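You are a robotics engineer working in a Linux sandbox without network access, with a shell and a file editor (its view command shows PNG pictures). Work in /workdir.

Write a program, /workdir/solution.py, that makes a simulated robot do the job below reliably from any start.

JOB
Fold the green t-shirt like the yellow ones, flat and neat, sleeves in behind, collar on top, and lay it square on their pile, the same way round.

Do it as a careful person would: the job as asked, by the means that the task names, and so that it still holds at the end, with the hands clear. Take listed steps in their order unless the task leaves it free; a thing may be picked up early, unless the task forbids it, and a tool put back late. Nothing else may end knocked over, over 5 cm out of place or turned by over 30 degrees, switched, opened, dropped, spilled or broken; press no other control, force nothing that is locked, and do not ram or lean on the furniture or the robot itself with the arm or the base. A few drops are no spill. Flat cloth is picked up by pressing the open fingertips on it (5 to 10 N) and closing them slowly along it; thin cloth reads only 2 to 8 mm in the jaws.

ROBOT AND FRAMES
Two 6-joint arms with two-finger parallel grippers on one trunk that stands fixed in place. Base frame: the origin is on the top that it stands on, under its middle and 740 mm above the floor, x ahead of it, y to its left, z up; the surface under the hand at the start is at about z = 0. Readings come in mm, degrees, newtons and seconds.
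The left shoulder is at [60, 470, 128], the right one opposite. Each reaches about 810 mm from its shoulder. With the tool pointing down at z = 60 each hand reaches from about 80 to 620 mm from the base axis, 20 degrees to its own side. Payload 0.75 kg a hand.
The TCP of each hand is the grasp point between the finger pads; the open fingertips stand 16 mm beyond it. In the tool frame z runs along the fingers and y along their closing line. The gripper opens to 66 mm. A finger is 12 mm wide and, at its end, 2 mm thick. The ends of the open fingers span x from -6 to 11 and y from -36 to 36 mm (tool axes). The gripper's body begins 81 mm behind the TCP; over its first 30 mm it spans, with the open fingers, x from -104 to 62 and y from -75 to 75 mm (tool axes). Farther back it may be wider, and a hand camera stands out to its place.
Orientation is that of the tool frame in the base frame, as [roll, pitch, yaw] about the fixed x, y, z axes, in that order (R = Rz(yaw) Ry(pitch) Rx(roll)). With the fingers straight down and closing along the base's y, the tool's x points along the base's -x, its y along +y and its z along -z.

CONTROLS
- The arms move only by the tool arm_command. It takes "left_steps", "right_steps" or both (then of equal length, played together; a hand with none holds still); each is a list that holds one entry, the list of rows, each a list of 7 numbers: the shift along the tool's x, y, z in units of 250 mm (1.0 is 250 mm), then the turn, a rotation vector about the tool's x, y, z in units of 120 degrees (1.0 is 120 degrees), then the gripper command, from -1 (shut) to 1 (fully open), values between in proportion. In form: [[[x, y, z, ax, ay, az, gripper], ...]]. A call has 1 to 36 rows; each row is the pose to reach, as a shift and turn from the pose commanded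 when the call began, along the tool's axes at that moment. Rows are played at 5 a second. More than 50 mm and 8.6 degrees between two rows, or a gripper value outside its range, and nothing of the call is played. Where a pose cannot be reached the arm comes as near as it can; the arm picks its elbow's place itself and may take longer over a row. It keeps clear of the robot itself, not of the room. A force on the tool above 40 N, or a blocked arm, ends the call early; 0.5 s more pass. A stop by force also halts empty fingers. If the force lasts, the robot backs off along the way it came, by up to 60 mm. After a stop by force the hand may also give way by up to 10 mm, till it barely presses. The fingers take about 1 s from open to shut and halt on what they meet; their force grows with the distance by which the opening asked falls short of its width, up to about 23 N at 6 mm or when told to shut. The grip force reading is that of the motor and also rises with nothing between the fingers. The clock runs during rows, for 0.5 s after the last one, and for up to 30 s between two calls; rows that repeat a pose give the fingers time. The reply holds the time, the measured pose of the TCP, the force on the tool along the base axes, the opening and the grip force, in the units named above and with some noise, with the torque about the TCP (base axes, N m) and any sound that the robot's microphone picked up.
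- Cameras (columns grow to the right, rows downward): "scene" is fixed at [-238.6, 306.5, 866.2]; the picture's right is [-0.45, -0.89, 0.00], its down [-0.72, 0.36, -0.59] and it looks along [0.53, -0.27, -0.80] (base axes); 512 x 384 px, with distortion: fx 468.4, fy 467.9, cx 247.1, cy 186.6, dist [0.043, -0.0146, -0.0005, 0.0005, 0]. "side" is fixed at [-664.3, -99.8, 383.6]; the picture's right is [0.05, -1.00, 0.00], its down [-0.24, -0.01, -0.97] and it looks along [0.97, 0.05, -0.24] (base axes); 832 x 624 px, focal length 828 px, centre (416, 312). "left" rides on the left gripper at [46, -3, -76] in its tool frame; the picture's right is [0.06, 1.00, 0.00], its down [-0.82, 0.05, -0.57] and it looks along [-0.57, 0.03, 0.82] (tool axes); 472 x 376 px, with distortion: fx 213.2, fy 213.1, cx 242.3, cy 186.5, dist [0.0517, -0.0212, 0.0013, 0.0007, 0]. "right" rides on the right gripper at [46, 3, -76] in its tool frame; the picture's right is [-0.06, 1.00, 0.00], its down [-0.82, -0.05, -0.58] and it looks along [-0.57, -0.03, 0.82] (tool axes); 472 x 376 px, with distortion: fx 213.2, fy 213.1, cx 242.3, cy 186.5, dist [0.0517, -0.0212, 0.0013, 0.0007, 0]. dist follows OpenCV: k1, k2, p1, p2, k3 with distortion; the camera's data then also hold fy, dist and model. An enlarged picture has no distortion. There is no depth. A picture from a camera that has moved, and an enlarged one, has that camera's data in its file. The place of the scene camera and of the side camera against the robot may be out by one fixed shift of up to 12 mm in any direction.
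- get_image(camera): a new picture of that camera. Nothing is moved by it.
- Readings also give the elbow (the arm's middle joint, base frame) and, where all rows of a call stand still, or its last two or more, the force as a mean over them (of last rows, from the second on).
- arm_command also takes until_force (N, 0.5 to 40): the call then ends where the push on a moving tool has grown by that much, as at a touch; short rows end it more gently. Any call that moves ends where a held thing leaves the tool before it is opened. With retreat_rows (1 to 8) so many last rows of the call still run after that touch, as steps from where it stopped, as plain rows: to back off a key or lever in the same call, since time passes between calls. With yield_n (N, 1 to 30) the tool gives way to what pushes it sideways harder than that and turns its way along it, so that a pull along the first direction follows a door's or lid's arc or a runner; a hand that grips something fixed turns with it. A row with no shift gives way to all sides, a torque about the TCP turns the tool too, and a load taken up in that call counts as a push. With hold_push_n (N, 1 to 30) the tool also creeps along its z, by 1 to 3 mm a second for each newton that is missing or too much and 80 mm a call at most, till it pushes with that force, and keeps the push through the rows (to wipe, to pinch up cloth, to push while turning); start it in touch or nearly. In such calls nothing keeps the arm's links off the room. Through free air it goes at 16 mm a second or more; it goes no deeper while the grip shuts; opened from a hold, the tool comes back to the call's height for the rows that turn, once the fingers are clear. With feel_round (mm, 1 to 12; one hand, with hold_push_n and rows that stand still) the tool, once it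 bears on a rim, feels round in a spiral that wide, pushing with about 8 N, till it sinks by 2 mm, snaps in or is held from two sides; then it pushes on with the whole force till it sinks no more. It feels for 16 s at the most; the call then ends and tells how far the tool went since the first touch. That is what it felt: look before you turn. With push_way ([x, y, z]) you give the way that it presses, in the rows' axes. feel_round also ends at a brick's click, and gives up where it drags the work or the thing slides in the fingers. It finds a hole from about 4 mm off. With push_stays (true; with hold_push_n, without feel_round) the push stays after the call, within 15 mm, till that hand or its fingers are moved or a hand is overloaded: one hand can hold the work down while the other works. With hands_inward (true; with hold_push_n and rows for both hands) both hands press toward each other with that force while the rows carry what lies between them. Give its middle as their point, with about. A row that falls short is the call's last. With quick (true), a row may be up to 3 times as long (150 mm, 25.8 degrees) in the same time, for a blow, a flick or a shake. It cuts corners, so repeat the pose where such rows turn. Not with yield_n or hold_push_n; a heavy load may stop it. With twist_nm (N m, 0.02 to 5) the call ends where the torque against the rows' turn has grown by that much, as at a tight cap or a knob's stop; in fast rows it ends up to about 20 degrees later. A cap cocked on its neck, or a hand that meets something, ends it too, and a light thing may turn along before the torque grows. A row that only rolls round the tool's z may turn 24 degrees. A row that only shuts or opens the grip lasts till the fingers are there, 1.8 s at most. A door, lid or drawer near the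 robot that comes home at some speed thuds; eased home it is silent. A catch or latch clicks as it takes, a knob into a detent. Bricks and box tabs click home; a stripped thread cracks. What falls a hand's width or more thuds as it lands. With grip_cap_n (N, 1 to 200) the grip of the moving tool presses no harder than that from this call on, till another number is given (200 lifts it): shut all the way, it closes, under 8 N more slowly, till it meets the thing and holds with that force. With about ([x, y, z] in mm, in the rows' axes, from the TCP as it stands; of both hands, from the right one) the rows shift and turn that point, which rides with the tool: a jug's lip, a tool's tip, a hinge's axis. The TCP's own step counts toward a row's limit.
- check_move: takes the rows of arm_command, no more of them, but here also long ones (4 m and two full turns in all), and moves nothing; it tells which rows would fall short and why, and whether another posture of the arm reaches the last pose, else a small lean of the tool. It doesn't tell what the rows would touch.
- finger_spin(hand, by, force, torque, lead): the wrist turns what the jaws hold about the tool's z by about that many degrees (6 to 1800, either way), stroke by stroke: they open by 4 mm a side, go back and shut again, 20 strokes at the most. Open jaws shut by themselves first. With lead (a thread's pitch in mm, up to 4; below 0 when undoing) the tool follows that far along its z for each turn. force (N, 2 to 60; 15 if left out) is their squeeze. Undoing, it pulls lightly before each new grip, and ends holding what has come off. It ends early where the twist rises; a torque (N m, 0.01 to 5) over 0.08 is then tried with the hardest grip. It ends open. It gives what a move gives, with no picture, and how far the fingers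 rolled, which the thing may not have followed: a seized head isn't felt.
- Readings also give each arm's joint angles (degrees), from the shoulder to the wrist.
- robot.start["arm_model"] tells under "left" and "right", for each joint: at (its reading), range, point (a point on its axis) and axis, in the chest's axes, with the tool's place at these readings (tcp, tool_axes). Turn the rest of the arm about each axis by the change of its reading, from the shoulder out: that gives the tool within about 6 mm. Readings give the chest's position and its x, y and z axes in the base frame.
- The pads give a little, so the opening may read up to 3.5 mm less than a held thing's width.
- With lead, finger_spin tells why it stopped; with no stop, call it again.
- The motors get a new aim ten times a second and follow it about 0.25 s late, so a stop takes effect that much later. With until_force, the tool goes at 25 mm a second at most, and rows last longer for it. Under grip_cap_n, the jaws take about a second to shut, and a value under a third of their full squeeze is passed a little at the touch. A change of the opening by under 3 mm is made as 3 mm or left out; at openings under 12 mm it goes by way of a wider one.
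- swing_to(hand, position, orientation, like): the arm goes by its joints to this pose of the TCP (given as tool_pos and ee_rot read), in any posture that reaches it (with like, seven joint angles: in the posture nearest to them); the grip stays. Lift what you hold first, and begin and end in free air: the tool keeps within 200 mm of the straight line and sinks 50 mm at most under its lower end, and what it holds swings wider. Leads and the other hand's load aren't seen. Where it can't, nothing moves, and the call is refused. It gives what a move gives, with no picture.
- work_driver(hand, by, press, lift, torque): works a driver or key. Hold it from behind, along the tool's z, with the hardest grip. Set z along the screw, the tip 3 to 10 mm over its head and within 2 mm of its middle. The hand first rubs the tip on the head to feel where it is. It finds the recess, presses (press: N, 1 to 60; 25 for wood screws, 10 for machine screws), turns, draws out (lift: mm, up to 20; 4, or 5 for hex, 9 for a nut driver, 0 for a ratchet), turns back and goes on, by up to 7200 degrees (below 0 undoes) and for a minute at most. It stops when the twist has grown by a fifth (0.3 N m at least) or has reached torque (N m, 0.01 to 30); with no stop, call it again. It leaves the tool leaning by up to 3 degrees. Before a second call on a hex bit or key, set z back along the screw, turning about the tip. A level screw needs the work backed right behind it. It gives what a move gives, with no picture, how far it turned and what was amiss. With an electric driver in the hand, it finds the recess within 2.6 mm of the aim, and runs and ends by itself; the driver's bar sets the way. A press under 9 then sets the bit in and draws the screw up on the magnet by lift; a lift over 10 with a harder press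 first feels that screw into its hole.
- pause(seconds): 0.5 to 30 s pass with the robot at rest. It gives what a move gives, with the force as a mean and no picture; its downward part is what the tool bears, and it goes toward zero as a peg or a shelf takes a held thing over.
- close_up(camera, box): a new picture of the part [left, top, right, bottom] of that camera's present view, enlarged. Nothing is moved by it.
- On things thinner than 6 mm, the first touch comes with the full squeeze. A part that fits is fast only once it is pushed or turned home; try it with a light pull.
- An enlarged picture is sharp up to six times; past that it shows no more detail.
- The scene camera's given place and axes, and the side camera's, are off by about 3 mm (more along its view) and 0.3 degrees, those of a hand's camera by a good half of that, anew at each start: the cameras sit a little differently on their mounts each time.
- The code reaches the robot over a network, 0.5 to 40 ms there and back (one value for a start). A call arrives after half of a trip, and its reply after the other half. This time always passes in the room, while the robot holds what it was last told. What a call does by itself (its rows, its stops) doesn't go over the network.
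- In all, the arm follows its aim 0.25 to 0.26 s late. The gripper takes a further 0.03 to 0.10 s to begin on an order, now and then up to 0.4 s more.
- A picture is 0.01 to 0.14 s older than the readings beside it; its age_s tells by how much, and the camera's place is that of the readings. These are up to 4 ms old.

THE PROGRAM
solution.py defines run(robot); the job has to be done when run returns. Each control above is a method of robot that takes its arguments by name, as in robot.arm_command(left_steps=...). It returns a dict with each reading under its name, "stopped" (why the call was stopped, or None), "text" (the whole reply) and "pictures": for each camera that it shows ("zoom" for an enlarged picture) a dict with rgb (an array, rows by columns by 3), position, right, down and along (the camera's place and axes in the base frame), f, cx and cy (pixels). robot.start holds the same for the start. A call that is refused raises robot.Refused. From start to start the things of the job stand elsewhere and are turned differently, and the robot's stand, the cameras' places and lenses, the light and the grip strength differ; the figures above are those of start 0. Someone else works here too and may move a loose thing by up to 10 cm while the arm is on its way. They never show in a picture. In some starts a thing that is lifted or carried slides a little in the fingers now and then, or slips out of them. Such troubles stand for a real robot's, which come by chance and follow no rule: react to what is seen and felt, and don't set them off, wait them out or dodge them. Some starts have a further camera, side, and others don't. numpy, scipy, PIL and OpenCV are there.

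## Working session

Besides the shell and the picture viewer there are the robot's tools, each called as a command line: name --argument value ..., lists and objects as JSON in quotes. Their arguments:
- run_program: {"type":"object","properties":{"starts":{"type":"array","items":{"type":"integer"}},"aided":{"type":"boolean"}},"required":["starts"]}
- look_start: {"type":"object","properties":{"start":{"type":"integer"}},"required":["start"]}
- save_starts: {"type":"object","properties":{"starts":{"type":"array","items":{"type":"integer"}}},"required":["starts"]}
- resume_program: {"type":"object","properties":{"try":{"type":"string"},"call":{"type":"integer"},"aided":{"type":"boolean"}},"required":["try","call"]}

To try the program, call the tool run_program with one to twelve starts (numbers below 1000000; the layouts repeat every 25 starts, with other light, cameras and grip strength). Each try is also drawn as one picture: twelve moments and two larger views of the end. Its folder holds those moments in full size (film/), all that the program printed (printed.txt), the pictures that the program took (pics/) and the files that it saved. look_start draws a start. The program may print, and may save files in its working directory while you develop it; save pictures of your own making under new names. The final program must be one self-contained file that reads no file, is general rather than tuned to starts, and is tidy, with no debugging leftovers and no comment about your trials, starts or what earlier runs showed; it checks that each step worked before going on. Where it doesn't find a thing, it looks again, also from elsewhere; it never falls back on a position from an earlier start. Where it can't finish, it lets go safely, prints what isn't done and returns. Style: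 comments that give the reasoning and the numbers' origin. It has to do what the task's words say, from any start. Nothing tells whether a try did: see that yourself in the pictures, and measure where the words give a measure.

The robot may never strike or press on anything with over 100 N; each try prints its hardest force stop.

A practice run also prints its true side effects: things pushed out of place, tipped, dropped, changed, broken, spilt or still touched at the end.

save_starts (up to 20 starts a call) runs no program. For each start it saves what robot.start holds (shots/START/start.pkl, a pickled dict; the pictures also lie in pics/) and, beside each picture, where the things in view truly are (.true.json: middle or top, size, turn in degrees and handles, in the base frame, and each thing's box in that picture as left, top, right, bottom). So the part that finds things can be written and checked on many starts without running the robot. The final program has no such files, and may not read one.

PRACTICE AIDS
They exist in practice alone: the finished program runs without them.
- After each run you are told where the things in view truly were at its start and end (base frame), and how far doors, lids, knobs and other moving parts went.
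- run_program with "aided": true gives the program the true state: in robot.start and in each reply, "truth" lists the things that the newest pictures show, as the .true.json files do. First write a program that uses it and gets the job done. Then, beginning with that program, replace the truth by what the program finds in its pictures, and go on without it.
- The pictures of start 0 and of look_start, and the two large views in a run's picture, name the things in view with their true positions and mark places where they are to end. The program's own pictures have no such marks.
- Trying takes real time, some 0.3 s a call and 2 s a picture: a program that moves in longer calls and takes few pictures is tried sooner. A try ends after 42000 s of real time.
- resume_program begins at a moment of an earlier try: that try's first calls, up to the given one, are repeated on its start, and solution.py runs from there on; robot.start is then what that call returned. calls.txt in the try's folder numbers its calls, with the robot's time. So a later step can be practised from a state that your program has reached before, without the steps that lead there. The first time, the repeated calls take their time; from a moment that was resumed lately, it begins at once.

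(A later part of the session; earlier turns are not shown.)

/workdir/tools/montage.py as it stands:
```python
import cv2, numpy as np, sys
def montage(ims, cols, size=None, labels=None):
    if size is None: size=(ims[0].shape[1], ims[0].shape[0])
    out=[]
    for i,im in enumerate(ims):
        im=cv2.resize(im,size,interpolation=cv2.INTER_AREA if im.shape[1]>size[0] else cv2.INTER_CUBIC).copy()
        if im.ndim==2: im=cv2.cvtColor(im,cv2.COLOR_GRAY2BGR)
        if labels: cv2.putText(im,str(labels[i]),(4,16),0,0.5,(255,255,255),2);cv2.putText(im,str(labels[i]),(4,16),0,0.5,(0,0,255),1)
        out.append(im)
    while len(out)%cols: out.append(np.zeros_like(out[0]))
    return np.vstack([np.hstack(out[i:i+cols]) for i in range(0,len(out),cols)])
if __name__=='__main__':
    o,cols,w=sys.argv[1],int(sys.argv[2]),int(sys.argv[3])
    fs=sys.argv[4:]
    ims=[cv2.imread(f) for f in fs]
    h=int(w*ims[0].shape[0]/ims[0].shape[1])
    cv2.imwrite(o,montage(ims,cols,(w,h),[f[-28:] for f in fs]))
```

```bash
cd /workdir; cat tools/snapback.py; cat tools/sleeves.py; sed -n 1,200p tools/sim.py
```

```text
import sys,re,glob,numpy as np,ast,pickle
for R_ in sys.argv[1:]:
  for run in sorted(glob.glob(f'/workdir/runs/{R_}_start*')):
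    L=open(run+'/log.txt').read().split('\n'); S=[]
    for i,l in enumerate(L):
        m=re.search(r'SNAP (\d+) (\w+) corners (\[\[.*\]\]) neck (\[.*?\])',l)
        if m and 'POSES' in L[i+1]:
            v=[np.array(x.split(),float) for x in re.findall(r'\[([-\d. ]+)\]',L[i+1])]
            S.append((m[2],np.array(ast.literal_eval(m[3])+[ast.literal_eval(m[4])]),np.linalg.norm((v[0]-v[2])[:2]),np.linalg.norm((v[4]-v[5])[:2]),re.findall(r' w ([\d.]+)',L[i-1])))
    for k in range(1,len(S)-1):
        if S[k][0] in('shake_out','lay_by_sleeves','fold_in_half') and S[k+1][0]=='release':
            print(run[-3:],f'{S[k][0]:15s} span {S[k][2]:.0f} carry {S[k-1][3]:.0f} laid {S[k][3]:.0f} short {S[k][2]-S[k][3]:3.0f} w',*S[k][4],'moved',np.linalg.norm((S[k+1][1]-S[k][1])[:,:2],axis=1).round().astype(int).tolist())
"""sleeves.py RUN...: the sleeve finder against the true tips"""
import sys; sys.path.insert(0,'/workdir/tools')
from dbg1 import *
from top import ortho
from montage import montage
ims=[]
for R_ in sys.argv[1:]:
  for run in sorted(glob.glob(f'/workdir/runs/{R_}_start*')):
    looks=[pickle.load(open(f,'rb')) for f in sorted(glob.glob(run+'/d*look_over.pkl'))]
    for f in sorted(glob.glob(run+'/state*lay_by_sleeves.pkl')):
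        F,s=restore(f); neck=Lie(*s['args'][0][1:3]); t=min(looks,key=lambda d:abs(d['t']-s['t']))['truth']; mask=green_mask(F.views)
        c=neck.own(np.array(t['own_corners'])[:,:2]); line=run[-3:]
        gr=plane(np.arange(470,100,-1.9),np.arange(320,-320,-1.9),5); gr[...,:2]=neck.world(gr[...,:2]); tot=0;W=1e-30
        for v in F.views:
            rgb,seen=v.sample(gr); b=rgb.max(-1); seen&=~((b<110)&(saturation(rgb)<.3)); ray=gr-np.float32(v.pos); f2=(ray*ray).sum(-1); w=seen*np.float64(ray[...,2]**4/f2**3*1e5)**4; tot=tot+w[...,None]*rgb; W=W+w
        im=np.uint8(np.clip(tot/W[...,None]*1.5,0,255))[...,::-1].copy(); px=lambda p:(int((320-p[1])/1.9),int((470-p[0])/1.9))
        for i,p in enumerate(c): cv2.putText(im,str(i),px(p),0,.45,(255,255,255),1)
        for side in (1,-1):
            true=c[2:][np.argmax(side*c[2:,1])]; line+=f' | tip {true[0]:4.0f},{true[1]*side:4.0f}:'
            for th,col in ((45,(255,0,0)),(60,(255,255,0)),(75,(0,0,255))):
                try: p=neck.own(corner_toward(neck.turn+th*side,neck.world(SLEEVE*(1,side)),110)(mask)[0]); line+=f' {norm(p-true):4.0f}'; cv2.circle(im,px(p),3,col,-1)
                except Setback: line+='    -'
        print(line); cv2.putText(im,run[-3:],(5,185),0,.7,(255,255,255),2); ims.append(im)
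cv2.imwrite('/workdir/view/sheet.jpg',montage(ims,5,(380,220)))
"""Cheap stand-in world (one-layer cloth, no self-contact, ideal arms) for logic tests: sim.py START [seed]"""
import sys, os, pickle, time, importlib.util, shutil, numpy as np, cv2
sys.path.insert(0,'/workdir/tools')
from truth import truth
from scipy.spatial import Delaunay
from scipy import sparse
from scipy.spatial.transform import Rotation as Rot
S=int(sys.argv[1]); SEED=int(sys.argv[2]) if len(sys.argv)>2 else 0
d=f'/tmp/sim/{SEED}_start{S}'; shutil.rmtree(d,ignore_errors=True); os.makedirs(d); os.chdir(d)
sp=importlib.util.spec_from_file_location('sol',os.environ.get('SOL','/workdir/solution.py'));M=importlib.util.module_from_spec(sp);sp.loader.exec_module(M)
M.calibrate=lambda views,wall:({v.camera:np.zeros(12 if v.camera in M.HANDS else 6) for v in views},999)
rng=np.random.default_rng(SEED+S*100); T=truth(S); TP=T.get('pile') or dict(centre=[58,-198],yaw=-68)
PC,PH=np.array(TP['centre'][:2],float),TP['yaw']+90; BK=np.array(T['basket']['centre'][:2]); FARX=BK[0]+180; MU=float(os.environ.get('MU',.5))
class Cloth:
    def __init__(s):
        H=np.array([M.HEM,M.ARMPIT,M.CUFF,M.SLEEVE,M.SEAM,M.COLLAR_TIP,M.NAPE]); out=np.vstack([H,(H*[1,-1])[::-1]]); rim=M.along(np.vstack([out,out[:1]]),19); c=np.float32(out)
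        g=np.array([(i*16.5,(j+.5*(i%2))*19) for i in range(32) for j in range(-16,17)]); g=g[[cv2.pointPolygonTest(c,tuple(map(float,p)),True)>9 for p in g]]
        P=s.P=np.vstack([rim,g]); t=Delaunay(P).simplices; ar=lambda t:((P[t[:,1]]-P[t[:,0]])*(P[t[:,2]]-P[t[:,0]])[:,::-1]*[1,-1]).sum(1)/2
        t=t[[cv2.pointPolygonTest(c,tuple(map(float,p)),True)>1 for p in P[t].mean(1)]]; s.tri=t; A=abs(ar(t)); n=len(P); E={}
        for k,(a,b,c_) in enumerate(t):
            for i,j,o in((a,b,c_),(b,c_,a),(c_,a,b)): E.setdefault((min(i,j),max(i,j)),[]).append((o,k))
        e=np.array(list(E)); s.D=sparse.csr_matrix((np.tile([1.,-1],len(e)),(np.repeat(np.arange(len(e)),2),e.ravel())),(len(e),n)); s.DT=s.D.T.tocsr(); s.L=np.linalg.norm(s.D@P,axis=1)
        K=sparse.lil_matrix((n,n))
        for (i,j),os_ in E.items():
            if len(os_)==2:
                idx=[i,j,os_[0][0],os_[1][0]]; w=np.linalg.svd(np.c_[P[idx],np.ones(4)].T)[2][-1]; w=w/abs(w[2])*s.L[0]/(2*A[os_[0][1]]/np.linalg.norm(P[i]-P[j]))/s.L[0]
                K[np.ix_(idx,idx)]+=np.outer(w,w)*((P[i]-P[j])**2).sum()/(A[os_[0][1]]+A[os_[1][1]])*2
        s.K=K.tocsr()*9810*14**3*(A.sum()/n)**-1    # per unit node mass; bending length 20 mm
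        s.k=2.2e6; s.x=np.c_[P,np.full(n,2.)]; s.v=0*s.x; s.pins={}; s.calm=0
        s.corner=[int(np.linalg.norm(P-p,axis=1).argmin()) for p in(M.HEM,M.HEM*[1,-1],M.SLEEVE*[1,-1],M.SLEEVE,M.NAPE)]
    def ground(s):
        q=M.placed(s.x[:,:2]-PC,0,-PH); inside=np.minimum(110-abs(q[:,0]),90-abs(q[:,1])); return 2+np.clip(inside*2+20,0,38)
    def run(s,T,a,b):
        if not s.pins and s.calm>2: return
        dt=4e-4; n=int(T/dt); x,v=s.x,s.v; x0=x.copy()
        P=[(i,a[h][0]+loc@a[h][1].T,b[h][0]+loc@b[h][1].T) for h,(i,loc) in s.pins.items()]
        for k in range(n):
            if k%10==0: g=s.ground()
            dd=s.D@x; l=np.sqrt(np.einsum('ij,ij->i',dd,dd))+1e-6; w=s.k*(s.L/l-1); w[w>0]*=.3
            f=s.DT@(dd*w[:,None]-(s.D@v)*100)-s.K@x; f[:,2]-=9810; v+=dt*f; v*=1-dt*3
            push=np.clip((g-x[:,2])/dt,None,150)-v[:,2]; c=push>0
            if c.any():
                vt=v[c,:2]; sp=np.sqrt((vt*vt).sum(1))+1e-9; v[c,:2]=vt*np.maximum(1-MU*push[c]/sp,0)[:,None]; v[c,2]+=push[c]
            for i,p,q in P: v[i]=(p+(q-p)*(k+1)/n-x[i])/dt*.2
            x+=dt*v
        s.calm=s.calm+1 if abs(x-x0).max()<.5 and not s.pins else 0
class Refused(Exception): pass
class Robot:
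    Refused=Refused
    def __init__(s):
        s.st=pickle.load(open(f'/workdir/shots/{S}/start.pkl','rb')); s.t=0; s.w={h:66. for h in M.HANDS}; s.c=c=Cloth(); s.frames=[]
        s.pose={h:(np.array(s.st[h+'_tool_pos']),Rot.from_euler('xyz',s.st[h+'_ee_rot'],degrees=True).as_matrix()) for h in M.HANDS}
        s.mount={h:(s.pose[h][1].T@(s.st['pictures'][h]['position']-s.pose[h][0]),s.pose[h][1].T@np.array([s.st['pictures'][h][k] for k in('right','down','along')]).T) for h in M.HANDS}
        if os.environ.get('KIN') or os.environ.get('FLAT'): c.x[:,:2]+=1000; s.start=s.reading(); s.start['pictures']={k:s.picture(k) for k in('scene','left','right')}; return
        c.x[:,:2]=M.placed((c.P-[220,0])*[1,rng.choice([-1,1])],[1000,1000],rng.uniform(0,360)); i=int(np.linalg.norm(c.P-[rng.uniform(150,260),rng.uniform(-70,70)],axis=1).argmin()); c.pins['x']=([i],np.zeros((1,3))); p=c.x[i].copy(); I=np.eye(3)
        for dz,tt in((420,1.5),(0,1),(-380,1.5)): q=p+[0,0,dz]; c.run(tt,{'x':(p,I)},{'x':(q,I)}); p=q
        c.pins={}; c.x[:,:2]+=T['green']['centre'][:2]-c.x[:,:2].mean(0); c.run(.3,0,0)
        s.start=s.reading(); s.start['pictures']={k:s.picture(k) for k in('scene','left','right')}
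    def reading(s):
        r=dict(time=s.t,stopped=None,text=''); x=s.c.x
        for h in M.HANDS:
            p,R=s.pose[h]; q=M.inverse(h,p,R); q[[0,3,5]]*=-M.SIDE[h]
            r.update({h+'_tool_pos':p.copy(),h+'_ee_rot':Rot.from_matrix(R).as_euler('xyz',degrees=True),h+'_gripper_width':6. if h in s.c.pins else round(s.w[h]),h+'_grip_force':0,h+'_ft_force':[0,0,0],h+'_joint angles':[q[0],q[1],0,*q[2:]]})
        r['truth']=[dict(name='green',centre=x.mean(0),own_corners=x[s.c.corner[:4]].copy(),neck=x[s.c.corner[4]].copy(),top_z=round(x[:,2].max()))]
        return r
    def arm_command(s,**k):
        hs=[h for h in M.HANDS if h+'_steps' in k]; n=len(k[hs[0]+'_steps'][0]); assert 1<=n<=36; p0=dict(s.pose); s.cmd=getattr(s,'cmd',dict(s.pose)); p0=dict(s.cmd)
        for i in range(n):
            a=dict(s.pose); T=.2
            for h in hs:
                r=np.array(k[h+'_steps'][0][i]); p=p0[h][0]+p0[h][1]@r[:3]*250; R=p0[h][1]@Rot.from_rotvec(r[3:6]*120,degrees=True).as_matrix()
                assert np.linalg.norm(p-s.cmd[h][0])<=50 and np.degrees(Rot.from_matrix(R@s.cmd[h][1].T).magnitude())<=8.6 and abs(r[6])<=1
                s.cmd[h]=(p,R); tip=p+16*R[:,2]; s.pose[h]=(p+[0,0,max(0,3-tip[2])],R); w=(r[6]+1)*33
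                if w!=s.w[h] and np.linalg.norm(p-a[h][0])<9: T=.6
                if w==0 and s.w[h]>0:
                    dist=np.linalg.norm((s.c.x-tip)*[1,1,.4],axis=1); idx=np.argsort(dist)[:4]; idx=idx[dist[idx]<15]
                    if len(idx): s.c.pins[h]=(idx,(s.c.x[idx]-s.pose[h][0])@R*[.7,.5,0]+[0,0,14])
                if w>0: s.c.pins.pop(h,None)
                s.w[h]=w
            s.c.run(T,a,s.pose); s.t+=T
        s.c.run(.5,s.pose,s.pose); s.t+=.5
        if s.c.calm<3: s.frames.append(s.top())
        return s.reading()
    def picture(s,cam):
        pic=dict(s.st['pictures'][cam])
        if cam in M.HANDS:
            p,R=s.pose[cam]; A=R@s.mount[cam][1]; pic.update(position=p+R@s.mount[cam][0],right=A[:,0],down=A[:,1],along=A[:,2])
        v=M.View(cam,pic,s.reading()); H,W=pic['rgb'].shape[:2]
        if not hasattr(s,'rays'): s.rays={}
        if cam not in s.rays: s.rays[cam]=v.rays(np.mgrid[:H,:W][::-1].reshape(2,-1).T)
        ray=s.rays[cam]@v.axes.T; hit=lambda z:np.where(ray[:,2:]<-1e-3,v.pos[:2]+ray[:,:2]*((z-v.pos[2])/np.minimum(ray[:,2:],-1e-3)),9999)
        im=np.tile(np.uint8([140,80,60]),(H*W,1)); t=hit(0); im[(t[:,0]<FARX)&(t[:,0]>FARX-770)&(abs(t[:,1])<620)]=(215,160,90)
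        for z in(20,45,70): im[(abs(hit(z)-BK)<[120,155]).all(1)]=(200,185,165)
        for z in(10,25,38): q=M.placed(hit(z)-PC,0,-PH); on=(abs(q)<[110,90]).all(1); im[on]=(215,182,80)
        im[on&(abs(np.hypot(q[:,0]-100,q[:,1])-52)<6)]=(180,143,60); im=im.reshape(H,W,3)
        uv=v.pixels(s.c.x)[s.c.tri]
        for tr in uv[(uv>-999).all((1,2))]: cv2.fillConvexPoly(im,np.int32(tr*16),(60,125,75),shift=4)
        im[cv2.erode(1-v.clear,np.ones((9,9),np.uint8))>0]=25; pic['rgb']=im; return pic
    def get_image(s,camera): r=s.reading(); r['pictures']={camera:s.picture(camera)}; return r
    def close_up(s,camera,box): r=s.reading(); r['pictures']={'zoom':s.picture(camera)}; return r
    def top(s):
        im=np.full((400,400,3),60,np.uint8); px=lambda p:np.int32((np.array([480,730])-np.asarray(p)[...,1::-1])/2.3)
        cv2.line(im,tuple(px([FARX,500])),tuple(px([FARX,-500])),(0,0,200)); cv2.circle(im,tuple(px([0,0])),20,(0,0,0),-1)
        cv2.fillPoly(im,[px(M.placed([[110,90],[-110,90],[-110,-90],[110,-90]],PC,PH))],(60,180,200)); cv2.rectangle(im,tuple(px(BK-[120,155])),tuple(px(BK+[120,155])),(200,200,200),-1)
        X=s.c.x[s.c.tri]; nz=np.cross(X[:,1]-X[:,0],X[:,2]-X[:,0]); nz=nz[:,2]/(np.linalg.norm(nz,axis=1)+1e-9); cnt=np.zeros((400,400),np.uint8)
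        for k in np.argsort(X[...,2].mean(1)): z=X[k,:,2].mean(); cv2.fillConvexPoly(im,px(X[k]),(int(60+z*.35),int(110+60*abs(nz[k])),20) if nz[k]>0 else (int(60+z*.35),int(110+60*abs(nz[k])),140))
        for i,k in enumerate(s.c.corner): cv2.putText(im,'HHSSn'[i],tuple(px(s.c.x[k])+[-4,4]),0,.4,(255,255,255))
        for h in M.HANDS:
            q=M.inverse(h,*s.pose[h])
            for c_,r in zip(*M.body(h,q)): cv2.circle(im,tuple(px(c_)),int(r/2.3),(0,0,0),1)
        cv2.putText(im,f'{s.t:.0f} '+'/'.join(getattr(M,'STACK',[])[-2:]),(3,392),0,.42,(255,255,255)); return im
r=Robot(); t=time.time(); M.LOOP=24
class Done(Exception): pass
def planned(f,fn):
    place=f.room.place; got=[]
    def spy(*a): got.append(place(*a)); raise Done
    M.save_state=lambda *a:0; f.room.place=spy
    try: fn()
    except Done: pass
    del f.room.place; return got[0]
def put(lie,P): r.c.x[:,:2]=lie.world(P); r.c.x[:,2]=2; r.c.v*=0; r.c.pins={}
if os.environ.get('KIN'):
    # kinematics only: the cloth jumps to the ideal state after each step
    r.c.run=lambda *a:0; M.PATIENCE=int(os.environ.get('PAT',150))
    def reflect(P,a,b):
        n=M.unit(M.heading(b-a)+90); d=(P-a)@n; return P-2*np.minimum(d,0)[:,None]*n
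    def after(name,fn):
        old=getattr(M.Folder,name)
        def new(f,*a): out=old(f,*a); pins=r.c.pins; fn(f,out); r.c.pins=pins; return out
        setattr(M.Folder,name,new)
    q=M.placed(r.c.P-M.SLEEVE,0,-M.heading(M.HEM*[1,-1]-M.SLEEVE)); c3=np.array(T['green']['own_corners'][3][:2]); cc=np.array(T['green']['centre'][:2])
    put(M.Lie(c3,M.heading(cc-c3)),np.c_[np.minimum(q[:,0],215-.25*abs(q[:,1])),q[:,1]*.3])
    after('trail',lambda f,lie:put(lie,np.c_[(510-q[:,0])*.4,q[:,1]*.2]))
    LAST={}; place=M.Room.place
    def spy(*a): LAST['lie']=place(*a); return LAST['lie']
    M.Room.place=spy
    def diag(f,_):
        P=reflect(r.c.P,M.SLEEVE*[1,-1],M.HEM); P=M.placed(P-M.HEM,0,90-M.heading(M.SLEEVE*[1,-1]-M.HEM))+(0,-255); put(LAST['lie'],P*[-1,1-2*(SEED%2)])
    after('shake_out',diag)
    after('lay_by_sleeves',lambda f,_:put(LAST['lie'],np.c_[np.where(r.c.P[:,0]>312,624-r.c.P[:,0],r.c.P[:,0])-312,r.c.P[:,1]]))
    old_lay=M.Folder.lay; A=r.c.P[:,0]
    def lay(f,*a):
        out=old_lay(f,*a)
        if M.STACK[-1]=='fold_in_half': put(out,np.c_[abs(A-192)+192,r.c.P[:,1]])
        return out
    M.Folder.lay=lay
    old_pat=M.Skills.pat
    def pat(f,*a):
        old_pat(f,*a); B=np.where(abs(r.c.P[:,1])>94,np.sign(r.c.P[:,1])*(188-abs(r.c.P[:,1])),r.c.P[:,1]); put(M.Lie(PC,PH),np.c_[abs(A-192)+192-310,B]); r.c.x[:,2]=56
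    M.Skills.pat=pat
    N=[int(os.environ.get('BACK',0))]
    old_front=M.Folder.shows_front
    def front(f,*a):
        old_front(f,*a); N[0]-=1; return N[0]<0
    M.Folder.shows_front=front
    old_rel=M.Skills.release
    def rel(f,*h):
        old_rel(f,*h)
        if M.STACK and M.STACK[-1]=='swap_hands':
            qq=M.placed(r.c.P-M.SLEEVE,0,-M.heading(M.HEM*[1,-1]-M.SLEEVE)); put(LAST['lie'],np.c_[10-qq[:,0]*.45,qq[:,1]*.3])
    M.Skills.release=rel
try: M.run(r)
finally:
    from montage import montage
    F=[f for i,f in enumerate(r.frames)]
    F=F or [r.top()]
    cv2.imwrite('film.png',montage(F,10,(200,200)) if len(F)>30 else montage(F,6,(330,330))); pickle.dump(F,open('frames.pkl','wb'))
    q=M.placed(r.c.x[:,:2]-PC,0,-PH); print(S,SEED,'robot s',round(r.t),'real',round(time.time()-t),'extent on pile',q.min(0).round(),q.max(0).round(),'neck',q[r.c.corner[4]].round(),'hems',q[r.c.corner[:2]].round().tolist())
```

```bash
cd /workdir; python3 tools/snapback.py 028 | cut -c1-150
```

```text
801 shake_out       span 494 carry 490 laid 491 short   3 w 1.8 2.2 moved [1, 7, 0, 2, 0]
801 lay_by_sleeves  span 494 carry 483 laid 485 short   9 w 3.6 3.6 moved [11, 7, 3, 23, 15]
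801 fold_in_half    span 307 carry 299 laid 307 short  -1 w 2.2 4.0 moved [0, 1, 1, 0, 0]
802 shake_out       span 493 carry 493 laid 493 short   0 w 2.5 1.6 moved [1, 5, 0, 5, 1]
802 lay_by_sleeves  span 493 carry 490 laid 491 short   2 w 3.7 3.1 moved [6, 2, 2, 24, 12]
802 fold_in_half    span 310 carry 302 laid 306 short   4 w 3.4 3.1 moved [4, 1, 0, 3, 2]
803 shake_out       span 493 carry 490 laid 491 short   2 w 2.4 2.6 moved [5, 4, 1, 11, 3]
803 lay_by_sleeves  span 494 carry 481 laid 487 short   7 w 3.2 3.0 moved [7, 15, 51, 18, 23]
803 fold_in_half    span 304 carry 298 laid 304 short  -0 w 2.1 1.4 moved [4, 0, 1, 3, 1]
803 lay_by_sleeves  span 494 carry 468 laid 466 short  28 w 5.1 4.5 moved [106, 28, 61, 304, 160]
803 shake_out       span 493 carry 489 laid 491 short   2 w 3.0 3.5 moved [16, 3, 8, 3, 1]
803 shake_out       span 493 carry 487 laid 489 short   4 w 3.5 4.2 moved [9, 0, 4, 0, 2]
803 shake_out       span 493 carry 484 laid 486 short   7 w 3.2 3.7 moved [14, 26, 39, 19, 29]
805 shake_out       span 494 carry 486 laid 494 short   0 w 1.3 1.6 moved [2, 5, 2, 15, 0]
805 lay_by_sleeves  span 494 carry 480 laid 492 short   2 w 2.9 3.1 moved [4, 4, 7, 10, 3]
805 fold_in_half    span 314 carry 306 laid 315 short  -1 w 1.8 2.3 moved [5, 3, 3, 8, 4]
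806 shake_out       span 494 carry 484 laid 488 short   6 w 4.2 3.4 moved [2, 1, 9, 1, 3]
806 lay_by_sleeves  span 494 carry 481 laid 479 short  15 w 3.4 4.6 moved [8, 26, 88, 15, 48]
806 fold_in_half    span 303 carry 296 laid 303 short   0 w 2.7 2.3 moved [9, 7, 9, 11, 7]
807 shake_out       span 493 carry 489 laid 491 short   2 w 2.2 1.9 moved [4, 10, 2, 11, 5]
807 lay_by_sleeves  span 494 carry 482 laid 488 short   6 w 3.0 2.6 moved [3, 4, 10, 18, 12]
807 fold_in_half    span 311 carry 303 laid 309 short   2 w 3.0 4.1 moved [0, 0, 2, 1, 6]
807 shake_out       span 493 carry 479 laid 474 short  19 w 2.6 4.4 moved [15, 5, 139, 19, 15]
807 lay_by_sleeves  span 494 carry 490 laid 493 short   1 w 3.3 3.3 moved [3, 5, 9, 7, 2]
807 fold_in_half    span 310 carry 303 laid 310 short   1 w 3.0 2.6 moved [4, 3, 4, 1, 3]
808 shake_out       span 493 carry 487 laid 495 short  -3 w 1.6 2.5 moved [0, 5, 1, 9, 0]
808 lay_by_sleeves  span 493 carry 487 laid 495 short  -2 w 3.6 3.4 moved [4, 3, 5, 17, 5]
808 fold_in_half    span 311 carry 305 laid 315 short  -4 w 1.6 3.6 moved [2, 1, 2, 2, 1]
812 shake_out       span 494 carry 490 laid 490 short   3 w 3.4 3.4 moved [7, 15, 53, 8, 17]
812 fold_in_half    span 314 carry 309 laid 315 short  -1 w 3.4 3.1 moved [11, 6, 2, 14, 7]
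812 shake_out       span 494 carry 491 laid 493 short   1 w 3.4 2.5 moved [25, 25, 16, 10, 12]
812 lay_by_sleeves  span 494 carry 478 laid 494 short   0 w 3.1 3.1 moved [5, 6, 41, 4, 6]
812 fold_in_half    span 310 carry 301 laid 313 short  -3 w 3.4 2.5 moved [0, 0, 0, 0, 0]
816 shake_out       span 493 carry 492 laid 495 short  -1 w 2.6 2.6 moved [1, 9, 0, 11, 0]
816 lay_by_sleeves  span 494 carry 488 laid 491 short   3 w 3.6 3.0 moved [1, 4, 9, 6, 1]
816 fold_in_half    span 316 carry 308 laid 313 short   3 w 1.7 3.3 moved [1, 0, 0, 0, 2]
819 shake_out       span 494 carry 484 laid 475 short  18 w 3.4 3.4 moved [72, 15, 24, 195, 142]
819 fold_in_half    span 303 carry 297 laid 310 short  -7 w 2.8 1.6 moved [2, 0, 0, 1, 1]
823 shake_out       span 494 carry 485 laid 493 short   1 w 2.2 2.2 moved [1, 7, 1, 18, 2]
823 lay_by_sleeves  span 494 carry 479 laid 492 short   3 w 3.4 3.0 moved [9, 18, 58, 21, 26]
823 fold_in_half    span 304 carry 297 laid 308 short  -4 w 2.5 2.7 moved [0, 0, 0, 1, 0]
824 shake_out       span 493 carry 486 laid 488 short   5 w 2.9 2.9 moved [3, 13, 1, 40, 5]
824 lay_by_sleeves  span 494 carry 489 laid 490 short   4 w 2.9 3.1 moved [6, 17, 39, 8, 18]
824 fold_in_half    span 307 carry 301 laid 309 short  -3 w 1.9 2.4 moved [0, 2, 3, 3, 1]
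```

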